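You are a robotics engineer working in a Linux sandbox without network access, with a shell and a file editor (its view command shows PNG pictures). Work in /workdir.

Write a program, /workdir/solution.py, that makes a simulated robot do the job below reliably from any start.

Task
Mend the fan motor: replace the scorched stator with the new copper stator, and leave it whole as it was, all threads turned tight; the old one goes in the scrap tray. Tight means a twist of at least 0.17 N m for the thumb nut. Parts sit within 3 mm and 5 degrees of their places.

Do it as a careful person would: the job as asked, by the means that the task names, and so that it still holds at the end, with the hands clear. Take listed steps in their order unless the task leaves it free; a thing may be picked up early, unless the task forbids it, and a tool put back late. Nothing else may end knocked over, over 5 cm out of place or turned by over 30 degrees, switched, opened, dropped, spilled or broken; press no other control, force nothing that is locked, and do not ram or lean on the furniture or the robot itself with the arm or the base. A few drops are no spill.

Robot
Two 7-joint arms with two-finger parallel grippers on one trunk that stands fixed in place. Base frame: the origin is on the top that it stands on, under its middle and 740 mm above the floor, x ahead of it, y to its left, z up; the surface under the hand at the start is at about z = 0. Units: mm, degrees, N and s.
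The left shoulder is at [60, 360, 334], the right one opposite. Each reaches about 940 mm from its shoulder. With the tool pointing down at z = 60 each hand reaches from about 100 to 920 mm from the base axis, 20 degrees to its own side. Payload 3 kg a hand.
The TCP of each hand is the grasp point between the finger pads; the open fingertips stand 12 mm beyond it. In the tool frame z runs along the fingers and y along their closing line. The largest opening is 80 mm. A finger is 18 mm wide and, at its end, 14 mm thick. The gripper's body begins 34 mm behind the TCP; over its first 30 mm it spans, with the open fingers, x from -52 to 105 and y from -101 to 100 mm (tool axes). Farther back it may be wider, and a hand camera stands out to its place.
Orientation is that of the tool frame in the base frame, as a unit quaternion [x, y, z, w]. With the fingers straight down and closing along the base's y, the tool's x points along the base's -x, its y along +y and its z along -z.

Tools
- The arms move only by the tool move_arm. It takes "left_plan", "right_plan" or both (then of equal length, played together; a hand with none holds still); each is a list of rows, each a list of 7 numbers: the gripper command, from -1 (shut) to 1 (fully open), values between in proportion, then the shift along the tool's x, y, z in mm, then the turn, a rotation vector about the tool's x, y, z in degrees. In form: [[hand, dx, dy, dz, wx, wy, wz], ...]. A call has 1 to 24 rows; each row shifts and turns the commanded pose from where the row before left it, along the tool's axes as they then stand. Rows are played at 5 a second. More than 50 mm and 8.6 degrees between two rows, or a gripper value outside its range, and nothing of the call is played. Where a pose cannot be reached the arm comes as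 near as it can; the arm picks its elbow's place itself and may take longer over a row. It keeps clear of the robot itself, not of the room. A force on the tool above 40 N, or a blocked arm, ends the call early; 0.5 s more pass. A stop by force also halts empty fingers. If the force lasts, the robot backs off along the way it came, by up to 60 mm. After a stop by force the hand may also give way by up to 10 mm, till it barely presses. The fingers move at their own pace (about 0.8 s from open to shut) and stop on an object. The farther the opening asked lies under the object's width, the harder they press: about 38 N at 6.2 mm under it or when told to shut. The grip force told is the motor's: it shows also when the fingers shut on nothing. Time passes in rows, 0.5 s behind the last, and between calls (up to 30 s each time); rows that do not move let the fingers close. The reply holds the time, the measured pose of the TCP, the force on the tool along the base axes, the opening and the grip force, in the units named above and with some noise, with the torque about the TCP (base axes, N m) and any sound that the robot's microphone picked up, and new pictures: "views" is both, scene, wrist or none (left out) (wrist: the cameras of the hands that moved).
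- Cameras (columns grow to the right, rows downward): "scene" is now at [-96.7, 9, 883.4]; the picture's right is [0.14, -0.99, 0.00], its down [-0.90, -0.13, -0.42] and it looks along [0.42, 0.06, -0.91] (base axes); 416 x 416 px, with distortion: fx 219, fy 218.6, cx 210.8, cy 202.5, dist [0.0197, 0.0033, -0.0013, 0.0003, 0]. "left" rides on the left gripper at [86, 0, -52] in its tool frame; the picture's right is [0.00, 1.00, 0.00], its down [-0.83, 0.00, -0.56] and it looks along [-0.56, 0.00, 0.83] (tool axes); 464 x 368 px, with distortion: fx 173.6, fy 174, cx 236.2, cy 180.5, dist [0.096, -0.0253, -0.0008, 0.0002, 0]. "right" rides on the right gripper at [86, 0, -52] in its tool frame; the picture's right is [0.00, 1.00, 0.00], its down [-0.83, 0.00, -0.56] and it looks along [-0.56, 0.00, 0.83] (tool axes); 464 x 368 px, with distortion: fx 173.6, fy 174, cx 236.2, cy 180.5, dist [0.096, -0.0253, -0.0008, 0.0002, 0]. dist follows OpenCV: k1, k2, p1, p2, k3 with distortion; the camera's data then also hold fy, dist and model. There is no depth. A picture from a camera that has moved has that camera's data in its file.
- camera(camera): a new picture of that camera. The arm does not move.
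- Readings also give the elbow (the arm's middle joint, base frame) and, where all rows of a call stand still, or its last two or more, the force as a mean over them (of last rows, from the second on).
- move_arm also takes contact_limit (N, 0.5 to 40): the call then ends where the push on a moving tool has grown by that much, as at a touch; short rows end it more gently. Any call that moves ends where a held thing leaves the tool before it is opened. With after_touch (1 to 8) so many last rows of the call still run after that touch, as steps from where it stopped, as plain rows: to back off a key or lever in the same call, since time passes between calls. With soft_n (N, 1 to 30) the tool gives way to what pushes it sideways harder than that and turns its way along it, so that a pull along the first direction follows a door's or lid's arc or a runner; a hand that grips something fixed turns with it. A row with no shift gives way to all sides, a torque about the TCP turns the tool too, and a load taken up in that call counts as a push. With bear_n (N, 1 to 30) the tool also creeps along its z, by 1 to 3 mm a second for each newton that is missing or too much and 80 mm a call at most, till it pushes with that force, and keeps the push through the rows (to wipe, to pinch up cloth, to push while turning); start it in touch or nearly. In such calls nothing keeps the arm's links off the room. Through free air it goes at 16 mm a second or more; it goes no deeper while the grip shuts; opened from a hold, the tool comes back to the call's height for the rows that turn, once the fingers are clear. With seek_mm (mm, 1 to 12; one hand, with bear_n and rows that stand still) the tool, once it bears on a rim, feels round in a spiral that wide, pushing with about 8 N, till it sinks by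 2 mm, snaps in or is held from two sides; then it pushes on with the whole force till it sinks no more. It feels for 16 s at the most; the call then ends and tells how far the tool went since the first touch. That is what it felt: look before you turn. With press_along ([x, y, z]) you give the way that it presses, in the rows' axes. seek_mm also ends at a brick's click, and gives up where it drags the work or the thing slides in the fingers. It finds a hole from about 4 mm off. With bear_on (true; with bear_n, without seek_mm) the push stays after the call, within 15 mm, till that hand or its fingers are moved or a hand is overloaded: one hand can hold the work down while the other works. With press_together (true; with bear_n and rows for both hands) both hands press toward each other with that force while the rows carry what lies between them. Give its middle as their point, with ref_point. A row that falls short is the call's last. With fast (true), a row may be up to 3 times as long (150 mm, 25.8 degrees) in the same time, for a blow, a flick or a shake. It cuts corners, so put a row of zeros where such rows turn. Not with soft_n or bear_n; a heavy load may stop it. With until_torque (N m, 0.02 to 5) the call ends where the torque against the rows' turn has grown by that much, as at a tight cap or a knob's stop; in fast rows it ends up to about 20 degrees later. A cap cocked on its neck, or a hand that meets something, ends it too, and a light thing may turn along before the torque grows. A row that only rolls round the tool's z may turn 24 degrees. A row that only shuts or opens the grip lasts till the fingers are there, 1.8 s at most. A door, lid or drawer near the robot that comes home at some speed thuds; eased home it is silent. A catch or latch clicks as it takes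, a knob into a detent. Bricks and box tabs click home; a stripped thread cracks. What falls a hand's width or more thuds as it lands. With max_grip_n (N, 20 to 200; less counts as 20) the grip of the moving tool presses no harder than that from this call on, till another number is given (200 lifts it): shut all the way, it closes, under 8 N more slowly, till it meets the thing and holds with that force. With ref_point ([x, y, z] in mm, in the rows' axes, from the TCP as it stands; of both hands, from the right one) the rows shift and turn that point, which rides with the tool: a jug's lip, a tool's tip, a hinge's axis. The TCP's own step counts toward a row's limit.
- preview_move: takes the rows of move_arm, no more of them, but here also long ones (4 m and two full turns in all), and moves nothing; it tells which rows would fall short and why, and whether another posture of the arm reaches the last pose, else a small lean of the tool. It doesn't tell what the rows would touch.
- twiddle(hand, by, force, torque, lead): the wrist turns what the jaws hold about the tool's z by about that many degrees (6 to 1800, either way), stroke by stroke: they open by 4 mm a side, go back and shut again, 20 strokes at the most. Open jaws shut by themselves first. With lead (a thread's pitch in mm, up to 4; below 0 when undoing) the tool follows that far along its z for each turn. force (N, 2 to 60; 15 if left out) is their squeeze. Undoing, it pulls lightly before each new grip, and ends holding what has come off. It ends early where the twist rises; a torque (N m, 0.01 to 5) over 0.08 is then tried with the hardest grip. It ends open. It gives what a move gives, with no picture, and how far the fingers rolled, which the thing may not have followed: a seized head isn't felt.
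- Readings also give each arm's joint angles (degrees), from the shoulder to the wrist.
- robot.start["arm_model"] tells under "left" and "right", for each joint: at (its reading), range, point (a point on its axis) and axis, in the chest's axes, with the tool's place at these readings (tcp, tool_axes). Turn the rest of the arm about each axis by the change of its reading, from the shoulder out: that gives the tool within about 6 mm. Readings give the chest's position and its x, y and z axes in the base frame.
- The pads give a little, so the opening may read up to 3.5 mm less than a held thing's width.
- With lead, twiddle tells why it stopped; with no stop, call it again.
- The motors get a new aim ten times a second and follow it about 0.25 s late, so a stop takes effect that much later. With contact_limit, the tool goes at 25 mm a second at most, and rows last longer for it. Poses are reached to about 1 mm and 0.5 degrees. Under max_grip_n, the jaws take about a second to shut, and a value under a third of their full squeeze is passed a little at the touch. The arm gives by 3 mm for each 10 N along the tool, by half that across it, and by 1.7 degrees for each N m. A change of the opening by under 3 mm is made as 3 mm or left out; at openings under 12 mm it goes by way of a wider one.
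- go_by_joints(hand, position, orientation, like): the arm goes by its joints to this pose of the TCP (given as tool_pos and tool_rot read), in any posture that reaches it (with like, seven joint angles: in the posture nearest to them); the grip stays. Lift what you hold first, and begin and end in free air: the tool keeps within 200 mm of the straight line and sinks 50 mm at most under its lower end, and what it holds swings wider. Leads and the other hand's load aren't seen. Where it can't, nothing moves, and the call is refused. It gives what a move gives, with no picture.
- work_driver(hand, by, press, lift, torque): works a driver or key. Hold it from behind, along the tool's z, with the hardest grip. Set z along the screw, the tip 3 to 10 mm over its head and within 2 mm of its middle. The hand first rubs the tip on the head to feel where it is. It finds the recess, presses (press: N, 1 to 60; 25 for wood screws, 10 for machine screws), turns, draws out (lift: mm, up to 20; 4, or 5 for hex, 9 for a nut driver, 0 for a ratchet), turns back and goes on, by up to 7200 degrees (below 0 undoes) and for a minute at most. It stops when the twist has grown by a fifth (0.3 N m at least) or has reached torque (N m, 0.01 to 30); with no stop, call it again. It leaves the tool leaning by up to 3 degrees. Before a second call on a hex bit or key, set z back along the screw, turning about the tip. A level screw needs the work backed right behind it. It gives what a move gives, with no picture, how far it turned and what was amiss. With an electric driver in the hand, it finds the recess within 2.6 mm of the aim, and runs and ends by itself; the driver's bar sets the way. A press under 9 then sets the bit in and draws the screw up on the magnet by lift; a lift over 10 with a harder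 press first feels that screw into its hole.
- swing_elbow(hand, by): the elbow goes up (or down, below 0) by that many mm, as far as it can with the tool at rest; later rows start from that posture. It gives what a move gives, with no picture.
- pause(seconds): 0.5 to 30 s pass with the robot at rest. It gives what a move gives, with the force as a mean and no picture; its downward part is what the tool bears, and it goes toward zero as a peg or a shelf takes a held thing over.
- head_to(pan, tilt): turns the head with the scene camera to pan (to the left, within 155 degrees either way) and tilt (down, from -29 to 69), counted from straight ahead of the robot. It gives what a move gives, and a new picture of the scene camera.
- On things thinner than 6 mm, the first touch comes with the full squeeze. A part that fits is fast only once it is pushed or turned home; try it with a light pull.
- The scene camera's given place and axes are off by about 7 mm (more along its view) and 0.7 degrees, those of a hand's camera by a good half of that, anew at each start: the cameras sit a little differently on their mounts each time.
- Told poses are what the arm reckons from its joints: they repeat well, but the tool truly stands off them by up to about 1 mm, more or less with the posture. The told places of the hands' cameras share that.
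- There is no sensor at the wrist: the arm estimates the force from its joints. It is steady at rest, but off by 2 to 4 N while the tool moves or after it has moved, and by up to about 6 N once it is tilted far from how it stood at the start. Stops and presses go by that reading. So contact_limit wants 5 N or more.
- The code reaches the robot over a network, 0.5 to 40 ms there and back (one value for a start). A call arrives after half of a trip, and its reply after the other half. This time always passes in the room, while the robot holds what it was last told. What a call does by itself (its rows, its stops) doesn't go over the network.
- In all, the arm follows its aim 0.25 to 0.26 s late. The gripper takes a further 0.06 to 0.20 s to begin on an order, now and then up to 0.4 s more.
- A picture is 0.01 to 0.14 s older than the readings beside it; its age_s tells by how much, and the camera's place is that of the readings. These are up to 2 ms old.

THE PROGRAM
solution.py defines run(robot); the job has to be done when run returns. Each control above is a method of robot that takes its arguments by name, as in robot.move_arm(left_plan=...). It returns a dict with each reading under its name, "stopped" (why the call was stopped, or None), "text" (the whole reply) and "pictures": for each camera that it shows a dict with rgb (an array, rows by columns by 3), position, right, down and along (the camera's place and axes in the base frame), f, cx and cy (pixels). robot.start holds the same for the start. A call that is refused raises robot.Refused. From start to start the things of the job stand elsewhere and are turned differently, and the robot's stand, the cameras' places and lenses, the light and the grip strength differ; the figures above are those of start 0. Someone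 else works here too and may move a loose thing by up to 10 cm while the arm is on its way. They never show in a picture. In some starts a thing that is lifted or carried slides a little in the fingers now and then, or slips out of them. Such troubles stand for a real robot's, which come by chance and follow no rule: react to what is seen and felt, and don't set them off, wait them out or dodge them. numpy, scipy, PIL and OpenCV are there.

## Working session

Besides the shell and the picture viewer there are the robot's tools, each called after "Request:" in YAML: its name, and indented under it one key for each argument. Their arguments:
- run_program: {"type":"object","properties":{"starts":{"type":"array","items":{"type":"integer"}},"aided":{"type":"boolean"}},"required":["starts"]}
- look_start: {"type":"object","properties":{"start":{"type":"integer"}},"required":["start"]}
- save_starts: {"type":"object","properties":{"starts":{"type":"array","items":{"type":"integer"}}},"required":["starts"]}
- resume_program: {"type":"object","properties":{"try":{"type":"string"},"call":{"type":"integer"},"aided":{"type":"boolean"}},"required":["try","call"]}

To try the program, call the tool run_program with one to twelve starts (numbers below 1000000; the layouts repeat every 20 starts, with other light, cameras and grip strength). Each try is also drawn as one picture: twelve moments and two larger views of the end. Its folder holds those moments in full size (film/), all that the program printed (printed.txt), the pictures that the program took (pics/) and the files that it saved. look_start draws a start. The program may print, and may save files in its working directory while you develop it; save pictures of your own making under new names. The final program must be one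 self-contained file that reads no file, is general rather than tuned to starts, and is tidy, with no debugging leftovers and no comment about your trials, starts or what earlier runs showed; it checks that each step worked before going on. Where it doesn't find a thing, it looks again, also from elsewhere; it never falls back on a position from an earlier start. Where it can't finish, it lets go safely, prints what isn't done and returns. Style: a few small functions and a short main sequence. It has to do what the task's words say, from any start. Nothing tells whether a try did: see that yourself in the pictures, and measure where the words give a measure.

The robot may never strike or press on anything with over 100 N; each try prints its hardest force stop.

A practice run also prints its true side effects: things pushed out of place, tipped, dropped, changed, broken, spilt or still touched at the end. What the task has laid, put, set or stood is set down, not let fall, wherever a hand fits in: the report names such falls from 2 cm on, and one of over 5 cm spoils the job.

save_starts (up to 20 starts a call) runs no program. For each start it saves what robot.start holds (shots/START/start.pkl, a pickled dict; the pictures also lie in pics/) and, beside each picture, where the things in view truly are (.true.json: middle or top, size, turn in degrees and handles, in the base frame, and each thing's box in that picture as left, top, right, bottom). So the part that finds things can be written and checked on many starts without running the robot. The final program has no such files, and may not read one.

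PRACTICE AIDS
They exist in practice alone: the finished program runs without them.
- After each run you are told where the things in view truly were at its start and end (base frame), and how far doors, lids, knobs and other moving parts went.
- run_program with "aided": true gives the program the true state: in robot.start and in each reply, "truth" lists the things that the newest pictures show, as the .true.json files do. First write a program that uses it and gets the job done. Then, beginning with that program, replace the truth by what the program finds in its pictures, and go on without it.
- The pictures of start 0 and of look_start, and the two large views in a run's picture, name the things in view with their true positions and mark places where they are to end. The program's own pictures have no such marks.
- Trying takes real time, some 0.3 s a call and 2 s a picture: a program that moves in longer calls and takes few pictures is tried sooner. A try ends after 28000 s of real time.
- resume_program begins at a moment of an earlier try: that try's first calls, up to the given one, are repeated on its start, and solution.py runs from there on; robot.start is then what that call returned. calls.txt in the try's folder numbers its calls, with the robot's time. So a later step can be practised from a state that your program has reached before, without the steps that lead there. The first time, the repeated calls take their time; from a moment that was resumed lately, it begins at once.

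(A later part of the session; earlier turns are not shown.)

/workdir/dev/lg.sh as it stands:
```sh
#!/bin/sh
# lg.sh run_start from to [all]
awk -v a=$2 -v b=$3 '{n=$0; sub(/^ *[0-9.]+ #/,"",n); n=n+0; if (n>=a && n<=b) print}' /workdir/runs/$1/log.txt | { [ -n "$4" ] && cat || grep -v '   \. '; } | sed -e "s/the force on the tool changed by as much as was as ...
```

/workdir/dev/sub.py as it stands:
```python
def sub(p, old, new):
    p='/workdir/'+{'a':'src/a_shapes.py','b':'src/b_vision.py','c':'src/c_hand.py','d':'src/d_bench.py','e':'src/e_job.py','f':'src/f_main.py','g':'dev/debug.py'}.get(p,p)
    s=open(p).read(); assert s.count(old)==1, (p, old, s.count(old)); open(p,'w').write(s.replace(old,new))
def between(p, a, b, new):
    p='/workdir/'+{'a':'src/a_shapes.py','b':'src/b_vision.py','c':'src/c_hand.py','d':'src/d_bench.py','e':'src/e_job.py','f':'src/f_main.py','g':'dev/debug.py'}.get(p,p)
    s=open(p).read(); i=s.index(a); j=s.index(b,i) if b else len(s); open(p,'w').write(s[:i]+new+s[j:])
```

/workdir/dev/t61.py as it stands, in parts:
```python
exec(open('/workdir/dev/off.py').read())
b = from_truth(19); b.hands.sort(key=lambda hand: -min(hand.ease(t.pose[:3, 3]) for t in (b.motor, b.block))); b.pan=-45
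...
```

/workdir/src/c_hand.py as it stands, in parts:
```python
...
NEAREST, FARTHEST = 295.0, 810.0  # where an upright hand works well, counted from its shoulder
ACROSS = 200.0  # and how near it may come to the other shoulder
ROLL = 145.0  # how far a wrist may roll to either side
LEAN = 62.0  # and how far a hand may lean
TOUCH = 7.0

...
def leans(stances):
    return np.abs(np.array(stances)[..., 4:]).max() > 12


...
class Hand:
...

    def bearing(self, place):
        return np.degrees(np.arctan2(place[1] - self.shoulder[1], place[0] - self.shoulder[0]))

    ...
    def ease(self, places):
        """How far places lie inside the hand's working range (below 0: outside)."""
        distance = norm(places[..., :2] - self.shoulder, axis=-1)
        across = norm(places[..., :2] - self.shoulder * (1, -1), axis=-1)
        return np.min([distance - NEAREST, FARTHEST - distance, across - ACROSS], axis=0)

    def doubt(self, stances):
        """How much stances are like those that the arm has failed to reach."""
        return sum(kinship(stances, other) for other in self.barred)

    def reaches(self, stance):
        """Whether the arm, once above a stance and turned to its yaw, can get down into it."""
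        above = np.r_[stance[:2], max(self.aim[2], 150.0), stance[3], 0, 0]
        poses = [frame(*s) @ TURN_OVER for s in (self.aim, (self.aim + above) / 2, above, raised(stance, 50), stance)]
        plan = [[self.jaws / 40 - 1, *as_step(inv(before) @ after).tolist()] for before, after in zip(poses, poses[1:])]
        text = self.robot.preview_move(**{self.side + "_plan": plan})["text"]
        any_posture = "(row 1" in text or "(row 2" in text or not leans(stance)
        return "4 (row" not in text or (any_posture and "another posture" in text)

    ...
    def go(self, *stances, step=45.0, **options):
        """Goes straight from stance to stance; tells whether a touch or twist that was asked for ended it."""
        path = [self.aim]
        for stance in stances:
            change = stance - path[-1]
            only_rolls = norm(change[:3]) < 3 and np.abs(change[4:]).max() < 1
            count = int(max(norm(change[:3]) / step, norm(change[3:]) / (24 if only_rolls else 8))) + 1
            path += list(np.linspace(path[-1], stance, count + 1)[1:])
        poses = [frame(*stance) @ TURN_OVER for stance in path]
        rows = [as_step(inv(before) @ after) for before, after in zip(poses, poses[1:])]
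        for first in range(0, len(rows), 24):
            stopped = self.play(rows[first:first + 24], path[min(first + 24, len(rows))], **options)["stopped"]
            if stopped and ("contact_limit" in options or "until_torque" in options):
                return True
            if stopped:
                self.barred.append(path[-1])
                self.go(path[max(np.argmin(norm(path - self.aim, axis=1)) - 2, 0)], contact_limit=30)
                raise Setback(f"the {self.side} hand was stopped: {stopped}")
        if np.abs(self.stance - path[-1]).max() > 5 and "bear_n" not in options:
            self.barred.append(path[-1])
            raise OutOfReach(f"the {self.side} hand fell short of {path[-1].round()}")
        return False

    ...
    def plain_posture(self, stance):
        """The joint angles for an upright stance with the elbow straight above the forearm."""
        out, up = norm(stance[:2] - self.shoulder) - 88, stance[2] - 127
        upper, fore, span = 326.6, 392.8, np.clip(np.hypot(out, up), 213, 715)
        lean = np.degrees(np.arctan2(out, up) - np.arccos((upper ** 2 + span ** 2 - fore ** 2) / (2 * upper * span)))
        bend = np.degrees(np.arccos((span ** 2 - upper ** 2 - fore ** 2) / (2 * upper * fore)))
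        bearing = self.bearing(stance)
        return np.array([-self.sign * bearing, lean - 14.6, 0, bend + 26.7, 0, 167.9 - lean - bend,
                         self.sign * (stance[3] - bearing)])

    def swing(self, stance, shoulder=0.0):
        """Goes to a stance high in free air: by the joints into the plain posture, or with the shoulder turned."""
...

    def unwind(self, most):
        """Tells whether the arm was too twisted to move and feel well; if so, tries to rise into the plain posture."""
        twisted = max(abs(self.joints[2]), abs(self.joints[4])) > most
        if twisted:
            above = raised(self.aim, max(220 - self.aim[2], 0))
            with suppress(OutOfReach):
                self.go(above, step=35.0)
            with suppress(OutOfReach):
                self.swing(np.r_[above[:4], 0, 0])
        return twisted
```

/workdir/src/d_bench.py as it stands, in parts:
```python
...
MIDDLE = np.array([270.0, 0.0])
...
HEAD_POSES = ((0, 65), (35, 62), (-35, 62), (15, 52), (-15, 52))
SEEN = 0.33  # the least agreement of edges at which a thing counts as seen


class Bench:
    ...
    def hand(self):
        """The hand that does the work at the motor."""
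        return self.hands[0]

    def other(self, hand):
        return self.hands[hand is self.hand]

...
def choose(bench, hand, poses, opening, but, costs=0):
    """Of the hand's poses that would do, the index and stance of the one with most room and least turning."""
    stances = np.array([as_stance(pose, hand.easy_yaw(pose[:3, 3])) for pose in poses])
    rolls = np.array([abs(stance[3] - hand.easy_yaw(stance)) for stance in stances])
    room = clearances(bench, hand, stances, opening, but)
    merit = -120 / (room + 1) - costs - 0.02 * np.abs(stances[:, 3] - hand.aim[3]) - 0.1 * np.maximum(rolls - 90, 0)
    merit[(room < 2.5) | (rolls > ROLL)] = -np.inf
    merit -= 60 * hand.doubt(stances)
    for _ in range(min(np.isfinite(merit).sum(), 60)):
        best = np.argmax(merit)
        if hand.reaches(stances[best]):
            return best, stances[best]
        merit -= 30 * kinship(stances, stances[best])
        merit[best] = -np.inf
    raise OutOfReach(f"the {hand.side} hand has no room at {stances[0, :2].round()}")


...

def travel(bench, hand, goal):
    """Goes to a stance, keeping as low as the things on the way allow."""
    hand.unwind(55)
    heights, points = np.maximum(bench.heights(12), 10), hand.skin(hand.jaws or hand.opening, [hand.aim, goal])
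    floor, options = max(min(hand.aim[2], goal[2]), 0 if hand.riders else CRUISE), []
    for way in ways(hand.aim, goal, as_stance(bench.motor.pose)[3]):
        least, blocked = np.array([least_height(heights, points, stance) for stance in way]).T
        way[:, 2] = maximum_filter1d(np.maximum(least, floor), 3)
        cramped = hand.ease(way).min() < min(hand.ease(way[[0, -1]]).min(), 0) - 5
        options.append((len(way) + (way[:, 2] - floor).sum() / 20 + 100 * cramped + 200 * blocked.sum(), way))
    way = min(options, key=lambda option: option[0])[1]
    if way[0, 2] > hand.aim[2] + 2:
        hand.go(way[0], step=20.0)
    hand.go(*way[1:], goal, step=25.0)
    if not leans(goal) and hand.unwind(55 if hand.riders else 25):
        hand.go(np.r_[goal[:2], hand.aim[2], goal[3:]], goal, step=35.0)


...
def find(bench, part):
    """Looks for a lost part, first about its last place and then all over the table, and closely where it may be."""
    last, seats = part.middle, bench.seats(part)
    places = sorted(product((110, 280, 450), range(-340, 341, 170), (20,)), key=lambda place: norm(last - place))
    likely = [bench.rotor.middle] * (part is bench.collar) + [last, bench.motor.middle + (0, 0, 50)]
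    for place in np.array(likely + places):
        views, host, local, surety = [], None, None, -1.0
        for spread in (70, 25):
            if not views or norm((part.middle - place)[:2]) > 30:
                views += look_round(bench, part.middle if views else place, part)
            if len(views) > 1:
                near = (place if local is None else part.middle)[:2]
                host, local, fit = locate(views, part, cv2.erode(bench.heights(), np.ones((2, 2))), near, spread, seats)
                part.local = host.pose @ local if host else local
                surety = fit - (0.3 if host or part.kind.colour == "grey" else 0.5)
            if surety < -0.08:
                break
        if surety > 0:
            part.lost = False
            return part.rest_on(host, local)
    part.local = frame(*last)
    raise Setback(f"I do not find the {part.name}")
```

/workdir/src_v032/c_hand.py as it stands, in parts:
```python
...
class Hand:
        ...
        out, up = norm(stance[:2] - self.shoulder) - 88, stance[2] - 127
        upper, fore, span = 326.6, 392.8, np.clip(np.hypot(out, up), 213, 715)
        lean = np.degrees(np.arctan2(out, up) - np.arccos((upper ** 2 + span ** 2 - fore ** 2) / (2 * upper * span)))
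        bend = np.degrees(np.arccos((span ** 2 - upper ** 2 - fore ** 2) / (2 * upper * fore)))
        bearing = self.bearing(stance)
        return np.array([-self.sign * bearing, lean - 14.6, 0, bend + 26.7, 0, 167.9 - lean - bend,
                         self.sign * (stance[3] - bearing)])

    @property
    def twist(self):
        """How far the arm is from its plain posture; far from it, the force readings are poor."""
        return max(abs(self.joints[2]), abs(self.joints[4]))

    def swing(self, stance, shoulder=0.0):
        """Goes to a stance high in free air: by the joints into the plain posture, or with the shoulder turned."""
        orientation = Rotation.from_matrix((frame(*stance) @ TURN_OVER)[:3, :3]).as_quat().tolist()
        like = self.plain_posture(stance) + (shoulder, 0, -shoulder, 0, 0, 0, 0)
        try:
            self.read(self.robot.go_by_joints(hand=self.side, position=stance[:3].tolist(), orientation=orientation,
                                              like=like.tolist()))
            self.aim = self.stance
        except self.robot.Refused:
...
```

```bash
cd /workdir && cat > /tmp/p4.py <<'E'
import sys; sys.path.insert(0,'/workdir/dev')
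from sub import *
sub('c', '''ACROSS = 200.0  # and how near it may come to the other shoulder
''', '''ACROSS = 200.0  # and how near it may come to the other shoulder
SPANS = np.array([217.0, 712.0])  # from the shoulder to the wrist, with the elbow folded and stretched
WRIST_OFFSET = (88.0, 127.0)  # the place of an upright hand, outwards and upwards, if its wrist were at the shoulder
''')
sub('c', '''    def doubt(self, stances):''', '''    def within_reach(self, stance):
        """An upright stance is shifted to or from the shoulder if the elbow cannot fold or stretch enough for it."""
        out, up = stance[:2] - self.shoulder, stance[2] - WRIST_OFFSET[1]
        distance = np.clip(norm(out), *WRIST_OFFSET[0] + np.sqrt(np.maximum(SPANS ** 2 - up ** 2, 0)))
        return stance if leans(stance) else np.r_[self.shoulder + out * distance / norm(out), stance[2:]]

    def doubt(self, stances):''')
sub('c', '''        """Whether the arm, once above a stance and turned to its yaw, can get down into it."""
''', '''        """Whether the arm, once above a stance and turned to its yaw, can get down into it."""
        if norm(self.within_reach(stance) - stance) > 0.5:
            return False
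''')
sub('c', '''            path += list(np.linspace(path[-1], stance, count + 1)[1:])
''', '''            path += list(np.linspace(path[-1], stance, count + 1)[1:])
        path[1:] = map(self.within_reach, path[1:])
''')
sub('c', '''        out, up = norm(stance[:2] - self.shoulder) - 88, stance[2] - 127
        upper, fore, span = 326.6, 392.8, np.clip(np.hypot(out, up), 213, 715)
''', '''        out, up = np.subtract((norm(stance[:2] - self.shoulder), stance[2]), WRIST_OFFSET)
        upper, fore, span = 326.6, 392.8, np.clip(np.hypot(out, up), *SPANS)
''')
between('c', '\n    def unwind(', '', '')
sub('c', '''    def bearing(self, place):''', '''    @property
    def twist(self):
        """How far the arm is from its plain posture, in which it moves and feels best."""
        return max(abs(self.joints[2]), abs(self.joints[4]))

    def bearing(self, place):''')
sub('d', '''def travel(bench, hand, goal):
    """Goes to a stance, keeping as low as the things on the way allow."""
    hand.unwind(55)
''', '''def glide(bench, hand, goal):
    """Goes to a stance, keeping as low as the things on the way allow."""
''')
sub('d', '''    if not leans(goal) and hand.unwind(55 if hand.riders else 25):
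        hand.go(np.r_[goal[:2], hand.aim[2], goal[3:]], goal, step=35.0)
''', '''

def unwind(bench, hand):
    """Brings an arm back into its plain posture, high over the things and well away from the other arm."""
    place = next(place for place in np.linspace(hand.aim[:2], MIDDLE, 9)
                 if norm(place - bench.other(hand).shoulder) > ACROSS + 60)
    above = hand.within_reach(np.r_[place, max(hand.aim[2], 220.0), hand.aim[3], 0, 0])
    with suppress(OutOfReach):
        glide(bench, hand, above)
    with suppress(OutOfReach):
        hand.swing(above)


def travel(bench, hand, goal):
    if hand.twist > 42:
        unwind(bench, hand)
    glide(bench, hand, goal)
    if hand.twist > (55 if hand.riders else 25) and not leans(goal):
        unwind(bench, hand)
        glide(bench, hand, goal)
''')
sub('d', '''    merit -= 60 * hand.doubt(stances)
''', '''    merit += 0.3 * np.minimum(hand.ease(stances) - 15, 0) - 60 * hand.doubt(stances)
''')
sub('d', '''surety = fit - (0.3 if host or part.kind.colour == "grey" else 0.5)''', '''surety = fit - (0.3 if host else SURE[part.kind.colour])''')
sub('d', '''SEEN = 0.33  # the least agreement of edges at which a thing counts as seen
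''', '''SEEN = 0.33  # the least agreement of edges at which a thing counts as seen
SURE = {"grey": 0.3, "copper": 0.35, "black": 0.4, "brass": 0.5}  # and the least likeness for a part that was lost
''')
E
python3 /tmp/p4.py; ./build.sh debug; tail -12 src/c_hand.py
```

```text
1737 solution.py
                         self.sign * (stance[3] - bearing)])

    def swing(self, stance, shoulder=0.0):
        """Goes to a stance high in free air: by the joints into the plain posture, or with the shoulder turned."""
        orientation = Rotation.from_matrix((frame(*stance) @ TURN_OVER)[:3, :3]).as_quat().tolist()
        like = self.plain_posture(stance) + (shoulder, 0, -shoulder, 0, 0, 0, 0)
        try:
            self.read(self.robot.go_by_joints(hand=self.side, position=stance[:3].tolist(), orientation=orientation,
                                              like=like.tolist()))
            self.aim = self.stance
        except self.robot.Refused:
            self.go(stance)
```

Request:
run_program:
  starts: [39,59,79,99,57,77,38,52,46,50,43,40]
  aided: true

```text
start 39: the program ran to its end; ended at 195 s after 93 calls; force stops 1, the hardest at 40 N; side effects: none; picture: runs/037_start39/film.png
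truly, at the start (base frame, mm): motor base middle [47.0, 167.0, 52.0], turned -19.0 degrees; copper stator middle [144.0, 1.0, 20.0], turned -136.0 degrees; bearing bracket middle [47.0, 167.0, 82.0], turned -19.0 degrees; thumb nut middle [2.0, 183.0, 101.0], turned -19.0 degrees; thumb nut middle [92.0, 152.0, 101.0], turned -19.0 degrees; scorched stator middle [47.0, 167.0, 47.0], turned -19.0 degrees; scrap top [240.0, -120.0, 4.0], turned -90.0 degrees; fan motor leaflet middle [502.0, 158.0, 133.0], turned -88.0 degrees; rotor block middle [310.0, 320.0, 10.0], turned -90.0 degrees
truly, at the end (base frame, mm): motor base middle [66.0, 135.0, 52.0], turned -11.0 degrees; copper stator middle [144.0, 1.0, 20.0], turned -136.0 degrees; rotor middle [66.0, 135.0, 71.0], turned -11.0 degrees; bearing bracket middle [66.0, 135.0, 82.0], turned -11.0 degrees; thumb nut middle [19.0, 144.0, 101.0], turned -11.0 degrees; thumb nut middle [113.0, 125.0, 101.0], turned -11.0 degrees; scorched stator middle [66.0, 135.0, 47.0], turned -11.0 degrees; scrap top [240.0, -120.0, 4.0], turned -90.0 degrees
Trying again: the right hand fell short of [ 20. 145. 160. 180.   0.   0.].
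Trying again: the right hand has no room at [ 20. 145.].
Trying again: the right hand has no room at [ 20. 145.].
Trying again: the right hand has no room at [ 20. 145.].
Giving up: the right hand has no room at [ 20. 145.]. Not done: take a thumb nut off; take a thumb nut off; take the bracket off; stand the rotor in its block; scrap the scorched stator; fit the new stator; fit the rotor; fit the collar; fit the bracket; screw a thumb nut on tight; screw a thumb nut on tight.

start 59: the program ran to its end; ended at 1231 s after 688 calls; force stops 0; side effects: none; picture: runs/037_start59/film.png
truly, at the start (base frame, mm): motor base middle [47.0, 167.0, 52.0], turned -19.0 degrees; copper stator middle [144.0, 1.0, 20.0], turned -136.0 degrees; bearing bracket middle [47.0, 167.0, 82.0], turned -19.0 degrees; thumb nut middle [2.0, 183.0, 101.0], turned -19.0 degrees; thumb nut middle [92.0, 152.0, 101.0], turned -19.0 degrees; scorched stator middle [47.0, 167.0, 47.0], turned -19.0 degrees; scrap top [240.0, -120.0, 4.0], turned -90.0 degrees; fan motor leaflet middle [502.0, 158.0, 133.0], turned -88.0 degrees; rotor block middle [310.0, 320.0, 10.0], turned -90.0 degrees
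truly, at the end (base frame, mm): motor base middle [64.0, 135.0, 52.0], turned -25.0 degrees; copper stator middle [64.0, 135.0, 47.0], turned -115.0 degrees; rotor middle [64.0, 135.0, 71.0], turned -100.0 degrees; bearing bracket middle [65.0, 135.0, 83.0], turned -26.0 degrees; thumb nut middle [21.0, 155.0, 107.0], turned 141.0 degrees; thumb nut middle [224.0, 36.0, 7.0], turned 155.0 degrees; scorched stator middle [243.0, -119.0, 24.0], turned 0.0 degrees; scrap top [240.0, -120.0, 4.0], turned -90.0 degrees
Trying again: the right hand fell short of [ 20. 158. 160. 164.  -0.  -0.].
Trying again: the right hand fell short of [ 20. 158. 160. 164.  -0.  -0.].
Trying again: the right hand fell short of [ 20. 158. 160. 164.  -0.  -0.].
Trying again: the right hand fell short of [ 32. 151. 170. 155.  -0.  -0.].
Trying again: the thumb nut slipped out of the fingers.
Trying again: the right hand fell short of [ 21. 156. 166. 244.   0.  -0.].
Trying again: the right hand fell short of [ 21. 156. 166. 244.   0.  -0.].
Trying again: the right hand fell short of [ 21. 156. 166. 244.   0.  -0.].
Giving up: the right hand fell short of [ 21. 156. 166. 244.   0.  -0.]. Not done: screw a thumb nut on tight; screw a thumb nut on tight.

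start 79: the program ran to its end; ended at 315 s after 126 calls; force stops 0; side effects: none; picture: runs/037_start79/film.png
truly, at the start (base frame, mm): motor base middle [47.0, 167.0, 52.0], turned -19.0 degrees; copper stator middle [144.0, 1.0, 20.0], turned -136.0 degrees; bearing bracket middle [47.0, 167.0, 82.0], turned -19.0 degrees; thumb nut middle [2.0, 183.0, 101.0], turned -19.0 degrees; thumb nut middle [92.0, 152.0, 101.0], turned -19.0 degrees; scorched stator middle [47.0, 167.0, 47.0], turned -19.0 degrees; scrap top [240.0, -120.0, 4.0], turned -90.0 degrees; fan motor leaflet middle [502.0, 158.0, 133.0], turned -88.0 degrees; rotor block middle [310.0, 320.0, 10.0], turned -90.0 degrees
truly, at the end (base frame, mm): motor base middle [63.0, 135.0, 52.0], turned -26.0 degrees; copper stator middle [144.0, 1.0, 20.0], turned -136.0 degrees; rotor middle [63.0, 135.0, 71.0], turned -26.0 degrees; bearing bracket middle [63.0, 135.0, 82.0], turned -26.0 degrees; thumb nut middle [20.0, 156.0, 101.0], turned -26.0 degrees; thumb nut middle [107.0, 114.0, 101.0], turned -26.0 degrees; scorched stator middle [63.0, 135.0, 47.0], turned -26.0 degrees; scrap top [240.0, -120.0, 4.0], turned -90.0 degrees
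Trying again: the right hand fell short of [ 21. 156. 160. 164.   0.  -0.].
Trying again: the right hand has no room at [ 21. 156.].
Trying again: the right hand has no room at [ 21. 156.].
Trying again: the right hand fell short of [ 21. 156. 160. 164.   0.  -0.].
Trying again: the right hand has no room at [ 21. 156.].
Trying again: the right hand fell short of [ 21. 156. 160. 164.   0.  -0.].
Giving up: the right hand fell short of [ 21. 156. 160. 164.   0.  -0.]. Not done: take a thumb nut off; take a thumb nut off; take the bracket off; stand the rotor in its block; scrap the scorched stator; fit the new stator; fit the rotor; fit the collar; fit the bracket; screw a thumb nut on tight; screw a thumb nut on tight.

start 99: the program ran to its end; ended at 208 s after 107 calls; force stops 0; side effects: none; picture: runs/037_start99/film.png
truly, at the start (base frame, mm): motor base middle [47.0, 167.0, 52.0], turned -19.0 degrees; copper stator middle [144.0, 1.0, 20.0], turned -136.0 degrees; bearing bracket middle [47.0, 167.0, 82.0], turned -19.0 degrees; thumb nut middle [2.0, 183.0, 101.0], turned -19.0 degrees; thumb nut middle [92.0, 152.0, 101.0], turned -19.0 degrees; scorched stator middle [47.0, 167.0, 47.0], turned -19.0 degrees; scrap top [240.0, -120.0, 4.0], turned -90.0 degrees; fan motor leaflet middle [502.0, 158.0, 133.0], turned -88.0 degrees; rotor block middle [310.0, 320.0, 10.0], turned -90.0 degrees
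truly, at the end (base frame, mm): motor base middle [65.0, 135.0, 52.0], turned -11.0 degrees; copper stator middle [144.0, 1.0, 20.0], turned -136.0 degrees; rotor middle [65.0, 135.0, 71.0], turned -11.0 degrees; bearing bracket middle [65.0, 135.0, 82.0], turned -11.0 degrees; thumb nut middle [18.0, 145.0, 101.0], turned -11.0 degrees; thumb nut middle [112.0, 126.0, 101.0], turned -11.0 degrees; scorched stator middle [65.0, 135.0, 47.0], turned -11.0 degrees; scrap top [240.0, -120.0, 4.0], turned -90.0 degrees
Trying again: the right hand fell short of [ 18. 145. 159. 180.   0.  -0.].
Trying again: the right hand has no room at [ 18. 145.].
Trying again: the right hand has no room at [ 18. 145.].
Trying again: the right hand has no room at [ 18. 145.].
Giving up: the right hand has no room at [ 18. 145.]. Not done: take a thumb nut off; take a thumb nut off; take the bracket off; stand the rotor in its block; scrap the scorched stator; fit the new stator; fit the rotor; fit the collar; fit the bracket; screw a thumb nut on tight; screw a thumb nut on tight.

start 57: the program ran to its end; ended at 1015 s after 489 calls; force stops 0; side effects: none; picture: runs/037_start57/film.png
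truly, at the start (base frame, mm): motor base middle [317.0, 25.0, 52.0], turned -149.0 degrees; copper stator middle [161.0, -117.0, 20.0], turned -32.0 degrees; bearing bracket middle [317.0, 25.0, 82.0], turned -149.0 degrees; thumb nut middle [358.0, 50.0, 101.0], turned -149.0 degrees; thumb nut middle [276.0, 0.0, 101.0], turned -149.0 degrees; scorched stator middle [317.0, 25.0, 47.0], turned -149.0 degrees; scrap top [290.0, -170.0, 4.0], turned -90.0 degrees; fan motor leaflet middle [588.0, 162.0, 133.0], turned -97.0 degrees; rotor block middle [360.0, 270.0, 10.0], turned -90.0 degrees; primary coil middle [340.0, -405.0, 14.0], turned -90.0 degrees; scrap tray middle [290.0, -170.0, 11.0], turned -90.0 degrees; fibre spacer middle [342.0, -498.0, 20.0], turned -90.0 degrees; primary coil middle [250.0, -405.0, 14.0], turned -90.0 degrees; iron yoke middle [430.0, -540.0, 12.0], turned -90.0 degrees
truly, at the end (base frame, mm): motor base middle [318.0, 25.0, 52.0], turned -148.0 degrees; copper stator middle [318.0, 24.0, 47.0], turned 32.0 degrees; rotor middle [318.0, 24.0, 71.0], turned -148.0 degrees; bearing bracket middle [319.0, 24.0, 83.0], turned -148.0 degrees; thumb nut middle [467.0, 42.0, 9.0], turned -79.0 degrees; thumb nut middle [402.0, -125.0, 7.0], turned 155.0 degrees; scorched stator middle [292.0, -172.0, 24.0], turned -15.0 degrees; scrap top [290.0, -170.0, 4.0], turned -90.0 degrees
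Trying again: the fingers did not close on the thumb nut.
Trying again: I cannot get at the thumb nut.
Trying again: I cannot get at the thumb nut.
Trying again: I cannot get at the thumb nut.
Giving up: I cannot get at the thumb nut. Not done: screw a thumb nut on tight; screw a thumb nut on tight.

start 77: the program ran to its end; ended at 891 s after 543 calls; force stops 0; side effects: none; picture: runs/037_start77/film.png
truly, at the start (base frame, mm): motor base middle [317.0, 25.0, 52.0], turned -149.0 degrees; copper stator middle [161.0, -117.0, 20.0], turned -32.0 degrees; bearing bracket middle [317.0, 25.0, 82.0], turned -149.0 degrees; scorched stator middle [317.0, 25.0, 47.0], turned -149.0 degrees; scrap top [290.0, -170.0, 4.0], turned -90.0 degrees; fan motor leaflet middle [588.0, 162.0, 133.0], turned -97.0 degrees; rotor block middle [360.0, 270.0, 10.0], turned -90.0 degrees; primary coil middle [340.0, -405.0, 14.0], turned -90.0 degrees; scrap tray middle [290.0, -170.0, 11.0], turned -90.0 degrees; fibre spacer middle [342.0, -498.0, 20.0], turned -90.0 degrees; iron yoke middle [430.0, -540.0, 12.0], turned -90.0 degrees; primary coil middle [250.0, -405.0, 14.0], turned -90.0 degrees; fibre spacer middle [258.0, -498.0, 20.0], turned -90.0 degrees
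truly, at the end (base frame, mm): motor base middle [316.0, 24.0, 52.0], turned -148.0 degrees; copper stator middle [316.0, 24.0, 47.0], turned -148.0 degrees; rotor middle [316.0, 24.0, 71.0], turned -149.0 degrees; bearing bracket middle [315.0, 24.0, 82.0], turned -149.0 degrees; thumb nut middle [357.0, 49.0, 101.0], turned 13.0 degrees; thumb nut middle [275.0, -1.0, 101.0], turned 94.0 degrees; scorched stator middle [293.0, -169.0, 24.0], turned -15.0 degrees; scrap top [290.0, -170.0, 4.0], turned -90.0 degrees

start 38: the program ran to its end; ended at 1971 s after 974 calls; force stops 0; side effects: none; picture: runs/037_start38/film.png
truly, at the start (base frame, mm): motor base middle [229.0, 136.0, 52.0], turned -65.0 degrees; copper stator middle [417.0, 77.0, 20.0], turned -39.0 degrees; bearing bracket middle [229.0, 136.0, 82.0], turned -65.0 degrees; thumb nut middle [209.0, 179.0, 101.0], turned -65.0 degrees; thumb nut middle [249.0, 92.0, 101.0], turned -65.0 degrees; scorched stator middle [229.0, 136.0, 47.0], turned -65.0 degrees; scrap top [290.0, -70.0, 4.0], turned -90.0 degrees; fan motor leaflet middle [603.0, 250.0, 133.0], turned -95.0 degrees; rotor block middle [360.0, 370.0, 10.0], turned -90.0 degrees; scrap tray middle [290.0, -70.0, 11.0], turned -90.0 degrees
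truly, at the end (base frame, mm): motor base middle [226.0, 132.0, 52.0], turned -65.0 degrees; copper stator middle [226.0, 133.0, 47.0], turned 25.0 degrees; rotor middle [226.0, 133.0, 71.0], turned -81.0 degrees; bearing bracket middle [227.0, 132.0, 82.0], turned -65.0 degrees; thumb nut middle [206.0, 176.0, 101.0], turned 138.0 degrees; thumb nut middle [247.0, 89.0, 101.0], turned 45.0 degrees; scorched stator middle [291.0, -72.0, 24.0], turned -60.0 degrees; scrap top [290.0, -70.0, 4.0], turned -90.0 degrees
Trying again: the bracket slipped out of the fingers.

start 52: the program ran to its end; ended at 507 s after 283 calls; force stops 0; side effects: none; picture: runs/037_start52/film.png
truly, at the start (base frame, mm): motor base middle [357.0, 27.0, 52.0], turned -81.0 degrees; copper stator middle [137.0, 230.0, 20.0], turned -144.0 degrees; rotor middle [357.0, 27.0, 71.0], turned -81.0 degrees; bearing bracket middle [357.0, 27.0, 82.0], turned -81.0 degrees; thumb nut middle [350.0, 75.0, 101.0], turned -81.0 degrees; thumb nut middle [364.0, -20.0, 101.0], turned -81.0 degrees; scorched stator middle [357.0, 27.0, 47.0], turned -81.0 degrees; scrap top [290.0, -170.0, 4.0], turned -90.0 degrees; fan motor leaflet middle [614.0, 145.0, 133.0], turned -92.0 degrees; scrap tray middle [290.0, -170.0, 11.0], turned -90.0 degrees; primary coil middle [340.0, -405.0, 14.0], turned -90.0 degrees; rotor block middle [360.0, 270.0, 10.0], turned -90.0 degrees; primary coil middle [250.0, -405.0, 14.0], turned -90.0 degrees; fibre spacer middle [342.0, -498.0, 20.0], turned -90.0 degrees; iron yoke middle [430.0, -540.0, 12.0], turned -90.0 degrees
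truly, at the end (base frame, mm): motor base middle [357.0, 29.0, 52.0], turned -82.0 degrees; copper stator middle [137.0, 230.0, 20.0], turned -144.0 degrees; rotor middle [360.0, 269.0, 55.0], turned -75.0 degrees; thrust collar middle [359.0, 269.0, 66.0], turned -75.0 degrees; bearing bracket middle [449.0, -156.0, 25.0], turned -75.0 degrees; thumb nut middle [210.0, 22.0, 7.0], turned 158.0 degrees; thumb nut middle [208.0, 84.0, 7.0], turned -164.0 degrees; scorched stator middle [291.0, -169.0, 24.0], turned -30.0 degrees; scrap top [290.0, -170.0, 4.0], turned -90.0 degrees
Trying again: the right hand fell short of [144. 221.  77. 126.  -0.   0.].
Trying again: the right hand fell short of [144. 221.  77. 126.  -0.   0.].
Trying again: the right hand fell short of [144. 221.  77. 126.  -0.   0.].
Giving up: the right hand fell short of [144. 221.  77. 126.  -0.   0.]. Not done: fit the new stator; fit the rotor; fit the collar; fit the bracket; screw a thumb nut on tight; screw a thumb nut on tight.

start 46: the program ran to its end; ended at 879 s after 536 calls; force stops 0; side effects: none; picture: runs/037_start46/film.png
truly, at the start (base frame, mm): motor base middle [321.0, 120.0, 52.0], turned -59.0 degrees; copper stator middle [328.0, -43.0, 20.0], turned 142.0 degrees; rotor middle [321.0, 120.0, 71.0], turned -59.0 degrees; bearing bracket middle [321.0, 120.0, 82.0], turned -59.0 degrees; thumb nut middle [297.0, 161.0, 101.0], turned -59.0 degrees; thumb nut middle [346.0, 78.0, 101.0], turned -59.0 degrees; scorched stator middle [321.0, 120.0, 47.0], turned -59.0 degrees; scrap top [290.0, -170.0, 4.0], turned -90.0 degrees; fan motor leaflet middle [579.0, 121.0, 133.0], turned -90.0 degrees; rotor block middle [360.0, 270.0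, 10.0], turned -90.0 degrees; scrap tray middle [290.0, -170.0, 11.0], turned -90.0 degrees; primary coil middle [340.0, -405.0, 14.0], turned -90.0 degrees
truly, at the end (base frame, mm): motor base middle [319.0, 120.0, 52.0], turned -59.0 degrees; copper stator middle [319.0, 119.0, 47.0], turned -149.0 degrees; rotor middle [319.0, 119.0, 71.0], turned -60.0 degrees; bearing bracket middle [319.0, 119.0, 82.0], turned -59.0 degrees; thumb nut middle [294.0, 161.0, 101.0], turned -126.0 degrees; thumb nut middle [344.0, 79.0, 101.0], turned -96.0 degrees; scorched stator middle [289.0, -170.0, 24.0], turned -60.0 degrees; scrap top [290.0, -170.0, 4.0], turned -90.0 degrees

start 50: the program ran to its end; ended at 2072 s after 991 calls; force stops 0; side effects: none; picture: runs/037_start50/film.png
truly, at the start (base frame, mm): motor base middle [166.0, 67.0, 52.0], turned -113.0 degrees; copper stator middle [324.0, 26.0, 20.0], turned -29.0 degrees; bearing bracket middle [166.0, 67.0, 82.0], turned -113.0 degrees; thumb nut middle [185.0, 111.0, 101.0], turned -113.0 degrees; thumb nut middle [147.0, 22.0, 101.0], turned -113.0 degrees; scorched stator middle [166.0, 67.0, 47.0], turned -113.0 degrees; scrap top [290.0, -170.0, 4.0], turned -90.0 degrees; fan motor leaflet middle [542.0, 160.0, 133.0], turned -100.0 degrees; rotor block middle [360.0, 270.0, 10.0], turned -90.0 degrees; scrap tray middle [290.0, -170.0, 11.0], turned -90.0 degrees; primary coil middle [340.0, -405.0, 14.0], turned -90.0 degrees; iron yoke middle [430.0, -540.0, 12.0], turned -90.0 degrees; fibre spacer middle [342.0, -498.0, 20.0], turned -90.0 degrees
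truly, at the end (base frame, mm): motor base middle [166.0, 65.0, 52.0], turned -112.0 degrees; copper stator middle [165.0, 65.0, 47.0], turned -23.0 degrees; rotor middle [166.0, 65.0, 71.0], turned 28.0 degrees; bearing bracket middle [166.0, 65.0, 82.0], turned -112.0 degrees; thumb nut middle [184.0, 110.0, 101.0], turned -89.0 degrees; thumb nut middle [148.0, 21.0, 101.0], turned 112.0 degrees; scorched stator middle [291.0, -170.0, 24.0], turned -44.0 degrees; scrap top [290.0, -170.0, 4.0], turned -90.0 degrees
Trying again: the thumb nut slipped out of the fingers.
Trying again: the rotor slipped out of the fingers.
Trying again: the rotor slipped out of the fingers.
Trying again: I cannot bring the rotor to its place.
Trying again: the right hand has no room at [357. 269.].

start 43: the program ran to its end; ended at 852 s after 532 calls; force stops 0; side effects: none; picture: runs/037_start43/film.png
truly, at the start (base frame, mm): motor base middle [328.0, 31.0, 52.0], turned -117.0 degrees; copper stator middle [190.0, 109.0, 20.0], turned -106.0 degrees; rotor middle [328.0, 31.0, 71.0], turned -117.0 degrees; bearing bracket middle [328.0, 31.0, 82.0], turned -117.0 degrees; thumb nut middle [350.0, 74.0, 101.0], turned -117.0 degrees; thumb nut middle [306.0, -11.0, 101.0], turned -117.0 degrees; scorched stator middle [328.0, 31.0, 47.0], turned -117.0 degrees; scrap top [112.0, -154.0, 4.0], turned -42.0 degrees; fan motor leaflet middle [534.0, 99.0, 133.0], turned -91.0 degrees; rotor block middle [310.0, 220.0, 10.0], turned -90.0 degrees
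truly, at the end (base frame, mm): motor base middle [327.0, 31.0, 52.0], turned -118.0 degrees; copper stator middle [326.0, 31.0, 47.0], turned -118.0 degrees; rotor middle [327.0, 31.0, 71.0], turned -118.0 degrees; bearing bracket middle [326.0, 31.0, 82.0], turned -118.0 degrees; thumb nut middle [349.0, 74.0, 101.0], turned 177.0 degrees; thumb nut middle [304.0, -11.0, 101.0], turned 140.0 degrees; scorched stator middle [112.0, -153.0, 24.0], turned -117.0 degrees; scrap top [112.0, -154.0, 4.0], turned -42.0 degrees

start 40: the program ran to its end; ended at 978 s after 586 calls; force stops 0; side effects: none; picture: runs/037_start40/film.png
truly, at the start (base frame, mm): motor base middle [255.0, 141.0, 52.0], turned -132.0 degrees; copper stator middle [314.0, -30.0, 20.0], turned 19.0 degrees; bearing bracket middle [255.0, 141.0, 82.0], turned -132.0 degrees; thumb nut middle [287.0, 176.0, 101.0], turned -132.0 degrees; thumb nut middle [223.0, 105.0, 101.0], turned -132.0 degrees; scorched stator middle [255.0, 141.0, 47.0], turned -132.0 degrees; scrap top [290.0, -170.0, 4.0], turned -90.0 degrees; rotor block middle [360.0, 270.0, 10.0], turned -90.0 degrees; fan motor leaflet middle [558.0, 180.0, 133.0], turned -100.0 degrees
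truly, at the end (base frame, mm): motor base middle [255.0, 140.0, 52.0], turned -133.0 degrees; copper stator middle [255.0, 140.0, 47.0], turned -43.0 degrees; rotor middle [255.0, 140.0, 71.0], turned -89.0 degrees; bearing bracket middle [255.0, 140.0, 82.0], turned -133.0 degrees; thumb nut middle [288.0, 175.0, 101.0], turned -148.0 degrees; thumb nut middle [223.0, 105.0, 101.0], turned -58.0 degrees; scorched stator middle [293.0, -169.0, 24.0], turned -15.0 degrees; scrap top [290.0, -170.0, 4.0], turned -90.0 degrees
Trying again: the bracket is not where it was.
```

```bash
cd /workdir && f() { n=$(grep -m1 PRINT runs/$1/log.txt | sed 's/.*#\([0-9]*\) .*/\1/'); W=300 dev/lg.sh $1 $((n-$2)) $((n+$3)) all | sed -e 's/right hand out of reach approached as far as the arm can://' -e 's/ F \[[^]]*\] Tz [-0-9.]*//' ; echo; }; f 037_start39 8 14; f 037_start52 7 12; f 037_start79 5 1
```

```text
 137.4 #65 r move 19 [65.9 134.6 108.4 101.2 0.3 0.0] o 23.7 q [49 18 37 137 -23 29 4] 
 138.5 #66 r move 1 [66.7 133.9 107.2 101.2 0.3 0.0] o 41.9 q [49 18 37 137 -23 29 4] 
 139.8 #67 r move 4 [66.2 134.5 151.4 101.2 0.3 0.0] o 41.9 q [45 11 43 137 -14 34 -1] 
 140.6 #68 r move 1 pic [66.0 134.7 151.9 101.2 0.3 0.0] o 41.9 q [45 11 43 137 -14 34 -1] 
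 140.6 #68 spot motor True [0.52] [ 66.7 134.3 -0.1 -12.9] err [ 0.7 -0.7 -0.1] yaw -1.9 tilt 0
 140.6 #68 STEP take_off ['thumb nut'] cpu 13
 140.6 #68 range [180. 280.]
 141.8 #70 r move 1 [66.0 134.7 151.8 101.2 0.3 0.0] o 33.8 q [45 11 43 137 -14 34 -1] 
 144.2 #71 r move 9 [117.7 101.3 219.8 101.3 -0.2 -0.0] o 33.8 q [38 -6 44 142 6 42 -23] 
 146.2 #72 r go_b 0 {'hand': 'right'} [116.8 100.3 219.8 101.4 -0.1 0.1] o 33.8 q [79 -4 3 142 0 42 -18] 
 151.4 #73 r move 16 [26.1 144.8 160.0 176.8 0.2 0.1] o 33.8 q [21 29 71 133 -41 45 -53] [" row 15 (row 15: the arm would meet the robot's body; short by 6.0 mm and 2.0 degrees)"]
 151.4 #73 PRINT Trying again: the right hand fell short of [ 20. 145. 160. 180. 0. 0.].
 154.2 #74 r move 11 [117.8 90.6 220.3 176.8 -0.1 -0.2] o 33.8 q [-18 29 101 142 -37 50 -66] 
 158.0 #75 r go_b 0 {'hand': 'right'} [117.9 90.5 220.2 176.6 0.2 0.1] o 33.8 q [79 -6 3 144 0 42 -94] 
 163.0 #76 r move 22 [270.8 -0.4 399.3 105.1 -0.3 0.2] o 33.8 q [62 -25 -2 134 0 70 -44] 
 166.1 #77 r go_b 0 {'hand': 'right'} [467.9 -469.0 744.1 30.1 -0.4 0.0] o 33.8 q [48 -1 -62 52 0 127 -44] 
 169.1 #78 r go_b 0 {'hand': 'right'} [269.8 0.2 400.0 104.5 0.0 -0.3] o 33.8 q [59 -25 0 134 0 70 -44] 
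 169.1 #78 range [180. 280.]
 169.1 #79 preview row 3 4 (row 3: the arm would meet the other arm; short by 186.0 mm and 0.0 degrees; no clear posture reaches the last pose from here; it does with the tool turned by [15.0 0.0 0.0] degrees about the base axes)
 169.1 #79 PRINT Trying again: the right hand has no room at [ 20. 145.].
 170.3 #80 r move 3 [270.0 0.3 399.9 105.0 -0.1 0.5] o 33.8 q [59 -25 0 134 0 71 -45] 
 173.5 #81 r go_b 0 {'hand': 'right'} [468.1 -468.8 743.9 29.9 -0.0 0.1] o 33.8 q [51 0 -66 52 0 128 -44] 
 176.5 #82 r go_b 0 {'hand': 'right'} [270.0 -0.3 399.5 104.7 0.1 0.1] o 33.8 q [58 -25 0 134 0 70 -45] 
 176.5 #82 range [180. 280.]
 176.5 #83 preview row 3 4 (row 3: the arm would meet the other arm; short by 189.0 mm and 0.0 degrees; no clear posture reaches the last pose from here; it does with the tool turned by [15.0 0.0 0.0] degrees about the base axes)
 176.5 #83 PRINT Trying again: the right hand has no room at [ 20. 145.].
 177.8 #84 r move 3 [270.1 -0.1 400.3 104.7 0.1 0.1] o 33.8 q [58 -25 0 134 0 71 -45] 
 180.8 #85 r go_b 0 {'hand': 'right'} [467.7 -468.9 744.9 30.1 -0.1 -0.1] o 33.8 q [49 0 -64 52 0 127 -44] 
 183.8 #86 r go_b 0 {'hand': 'right'} [269.9 -0.5 399.9 104.8 0.1 0.2] o 33.8 q [58 -25 0 134 0 71 -45] 
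 183.8 #86 range [180. 280.]
 183.8 #87 preview row 3 4 (row 3: the arm would meet the other arm; short by 189.0 mm and 0.0 degrees; no clear posture reaches the last pose from here; it does with the tool turned by [15.0 0.0 0.0] degrees about the base axes)
 183.8 #87 PRINT Trying again: the right hand has no room at [ 20. 145.].

 421.1 #249 r move 1 [299.3 -173.8 32.0 150.0 0.3 0.2] o 67.8 q [36 12 -4 169 -22 -1 -95] 
 422.4 #250 r move 4 [299.3 -173.9 76.4 149.9 -0.1 -0.1] o 67.8 q [14 -1 25 172 4 8 -115] 
 423.1 #251 r move 1 pic [299.4 -173.9 76.5 149.9 -0.2 0.1] o 67.8 q [14 -1 24 172 4 8 -115] 
 423.1 #251 spot scrap tray True [0.83] [ 289.4 -171. -0.6 -90.1] err [-0.6 -1. -0.6] yaw -0.1 tilt 0
 423.1 #251 STEP fit ['new stator' 'motor' 27.0 180] cpu 25
 423.1 #252 preview row 2 3 4 (row 2: the arm would meet the other arm; short by 23.0 mm and 1.0 degrees; another posture of the arm reaches the last pose)
 424.3 #253 r move 1 [299.4 -173.9 76.5 149.9 -0.2 0.1] o 77.8 q [14 -1 24 172 4 8 -115] 
 425.9 #254 r move 4 [299.3 -173.9 149.6 150.0 0.4 0.0] o 77.8 q [21 -22 21 173 16 28 -122] 
 431.2 #255 r move 24 [181.5 122.1 149.9 132.5 0.2 0.2] o 77.8 q [32 12 42 137 -15 34 -45] 
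 433.1 #256 r move 11 [151.9 199.2 149.6 127.7 0.1 -0.1] o 77.8 q [41 23 40 122 -23 40 -30] [' row 7 (row 7: the arm would meet the other arm; short by 10.0 mm and 1.0 degrees)']
 433.1 #256 PRINT Trying again: the right hand fell short of [144. 221. 77. 126. -0. 0.].
 438.6 #257 r move 24 [269.9 0.2 286.9 105.0 0.0 -0.2] o 77.8 q [26 -23 32 146 14 54 -56] 
 440.1 #258 r move 5 [269.5 0.1 399.8 105.0 0.0 0.0] o 77.8 q [27 -29 27 134 13 72 -57] 
 441.2 #259 r move 3 [269.7 0.2 399.4 105.0 0.0 0.0] o 77.8 q [27 -29 27 134 13 72 -57] 
 442.9 #260 r go_b 0 {'hand': 'right'} [269.7 0.1 399.4 105.0 0.0 -0.2] o 77.8 q [58 -25 1 134 0 70 -45] 
 444.0 #261 r move 3 [269.8 -0.1 400.5 105.0 0.0 -0.2] o 77.8 q [58 -25 1 134 0 70 -45] 
 447.0 #262 r go_b 0 {'hand': 'right'} [467.8 -468.8 744.1 30.0 -0.1 -0.0] o 77.8 q [49 0 -63 52 0 127 -44] 
 450.2 #263 r go_b 0 {'hand': 'right'} [269.4 0.1 400.0 104.8 0.1 -0.1] o 77.8 q [58 -25 1 134 0 71 -45] 
 450.2 #264 preview row 2 3 4 (row 2: the arm would meet the other arm; short by 7.0 mm and 1.0 degrees; another posture of the arm reaches the last pose)
 455.7 #265 r move 24 [181.3 155.8 150.4 119.9 0.0 0.3] o 77.8 q [64 13 11 131 -4 35 -40] 
 457.2 #266 r move 9 [155.1 202.3 150.7 124.6 0.1 -0.1] o 77.8 q [69 18 10 122 -5 38 -40] [' row 5 (row 5: the arm would meet the other arm; short by 10.0 mm and 1.0 degrees)']
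 457.2 #266 PRINT Trying again: the right hand fell short of [144. 221. 77. 126. -0. 0.].
 462.6 #267 r move 24 [269.7 -1.2 299.9 104.5 -0.4 -0.1] o 77.8 q [57 -20 1 145 1 54 -45] 
 463.9 #268 r move 4 [269.8 -1.9 399.0 104.5 -0.4 -0.1] o 77.8 q [57 -25 2 135 1 70 -46] 

 149.5 #72 r move 9 [116.1 100.6 219.5 41.5 -0.2 0.2] o 33.8 q [27 -8 55 142 10 42 34] 
 151.7 #73 r go_b 0 {'hand': 'right'} [115.8 100.6 220.2 41.5 -0.1 0.1] o 33.8 q [79 -4 3 142 0 42 41] 
 158.0 #74 r move 21 [20.9 155.1 159.6 164.5 0.1 0.1] o 33.8 q [24 29 69 131 -40 45 -42] 
 160.7 #75 r move 11 [114.2 96.7 219.6 164.4 0.1 0.1] o 33.8 q [-17 26 100 141 -35 49 -55] 
 164.2 #76 r go_b 0 {'hand': 'right'} [114.4 97.3 219.9 164.5 0.1 0.2] o 33.8 q [80 -5 2 142 0 42 -81] 
 167.9 #77 r move 11 [48.8 138.1 159.9 164.4 -0.2 0.1] o 33.8 q [25 18 64 136 -27 38 -53] [" row 8 (row 8: the arm would meet the robot's body; short by 6.0 mm and 0.0 degrees)"]
 167.9 #77 PRINT Trying again: the right hand fell short of [ 21. 156. 160. 164. 0. -0.].
 170.2 #78 r move 9 [103.8 103.2 219.6 164.1 0.1 -0.2] o 33.8 q [-22 15 106 141 -21 44 -64] 
```

```bash
cd /workdir && for r in 035_start32 037_start52 037_start39 037_start59 036_start79 034_start12; do echo $r; grep '   \. l ' runs/$r/log.txt | tail -1 | cut -c1-200;  done; grep -h '\. l go_b' runs/03[5-7]_start*/log.txt | grep ' 74[345]' | sed 's/.* q //' | sort | uniq -c | sort -rn | head -30
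```

```text
035_start32
   8.1 #4    . l go_b 0 {'hand': 'left'} [468.3, 469.1, 744.1, -29.9, 0.0, 0.0] o 80.0 F [0.5, 0.5, -0.4] Tz -0.01 q [42, 0, -56, 52, 0, 127, -44] 
037_start52
   8.0 #4    . l go_b 0 {'hand': 'left'} [468.0, 469.4, 744.0, -29.9, -0.2, -0.2] o 79.9 F [0.7, 0.4, 1.3] Tz -0.11 q [-4, 0, -10, 52, 0, 127, -44] 
037_start39
   7.4 #4    . l go_b 0 {'hand': 'left'} [467.2, 469.3, 744.6, -30.0, 0.0, 0.1] o 80.0 F [-0.2, -0.5, 0.7] Tz 0.0 q [51, 0, -65, 52, 0, 127, -44] 
037_start59
   7.7 #4    . l go_b 0 {'hand': 'left'} [468.3, 469.0, 744.1, -29.9, -0.2, 0.1] o 79.9 F [-2.0, -2.2, -1.4] Tz -0.13 q [46, 0, -60, 52, 0, 127, -44] 
036_start79
   8.4 #4    . l go_b 0 {'hand': 'left'} [468.1, 468.8, 743.8, -29.8, -0.1, -0.1] o 79.9 F [1.2, 0.7, 0.3] Tz -0.07 q [50, 0, -64, 52, 0, 127, -44] 
034_start12
   7.7 #4    . l go_b 0 {'hand': 'left'} [467.9, 468.9, 744.2, -29.9, -0.2, 0.1] o 80.1 F [0.6, 0.3, -0.6] Tz -0.02 q [43, 0, -57, 52, 0, 127, -44] 
      3 [51, 0, -65, 52, 0, 127, -44] 
      3 [45, 0, -59, 52, 0, 127, -44] 
      2 [53, 0, -68, 52, 0, 127, -44] 
      2 [52, 0, -67, 52, 0, 128, -45] 
      2 [52, 0, -66, 52, 0, 127, -44] 
      2 [50, 0, -64, 52, 0, 127, -44] 
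      2 [49, 0, -64, 51, 0, 128, -45] 
      1 [56, 0, -71, 52, 0, 128, -44] 
      1 [56, 0, -69, 52, -1, 127, -44] 
      1 [55, -1, -68, 52, -1, 127, -44] 
      1 [54, -1, -68, 52, -1, 127, -44] 
      1 [54, -1, -66, 53, -1, 127, -43] 
      1 [53, 0, -68, 52, 0, 127, -45] 
      1 [53, 0, -67, 52, 0, 127, -44] 
      1 [52, 0, -67, 52, 0, 127, -44] 
      1 [52, 0, -66, 52, 0, 127, -45] 
      1 [52, -1, -65, 52, -1, 127, -43] 
      1 [51, 0, -66, 52, 0, 128, -45] 
      1 [51, 0, -66, 52, 0, 127, -44] 
      1 [51, 0, -66, 51, 0, 128, -45] 
      1 [50, 0, -65, 52, 0, 128, -45] 
      1 [50, 0, -65, 52, 0, 127, -44] 
      1 [48, 0, -63, 51, 0, 128, -45] 
      1 [48, -1, -62, 52, -1, 127, -44] 
      1 [47, 0, -62, 52, 0, 127, -45] 
      1 [47, 0, -61, 52, 0, 128, -44] 
      1 [46, 0, -61, 51, 0, 128, -45] 
      1 [46, 0, -60, 52, 0, 127, -44] 
      1 [44, 0, -58, 52, 0, 127, -44] 
      1 [43, 0, -58, 52, 0, 127, -44] 
```

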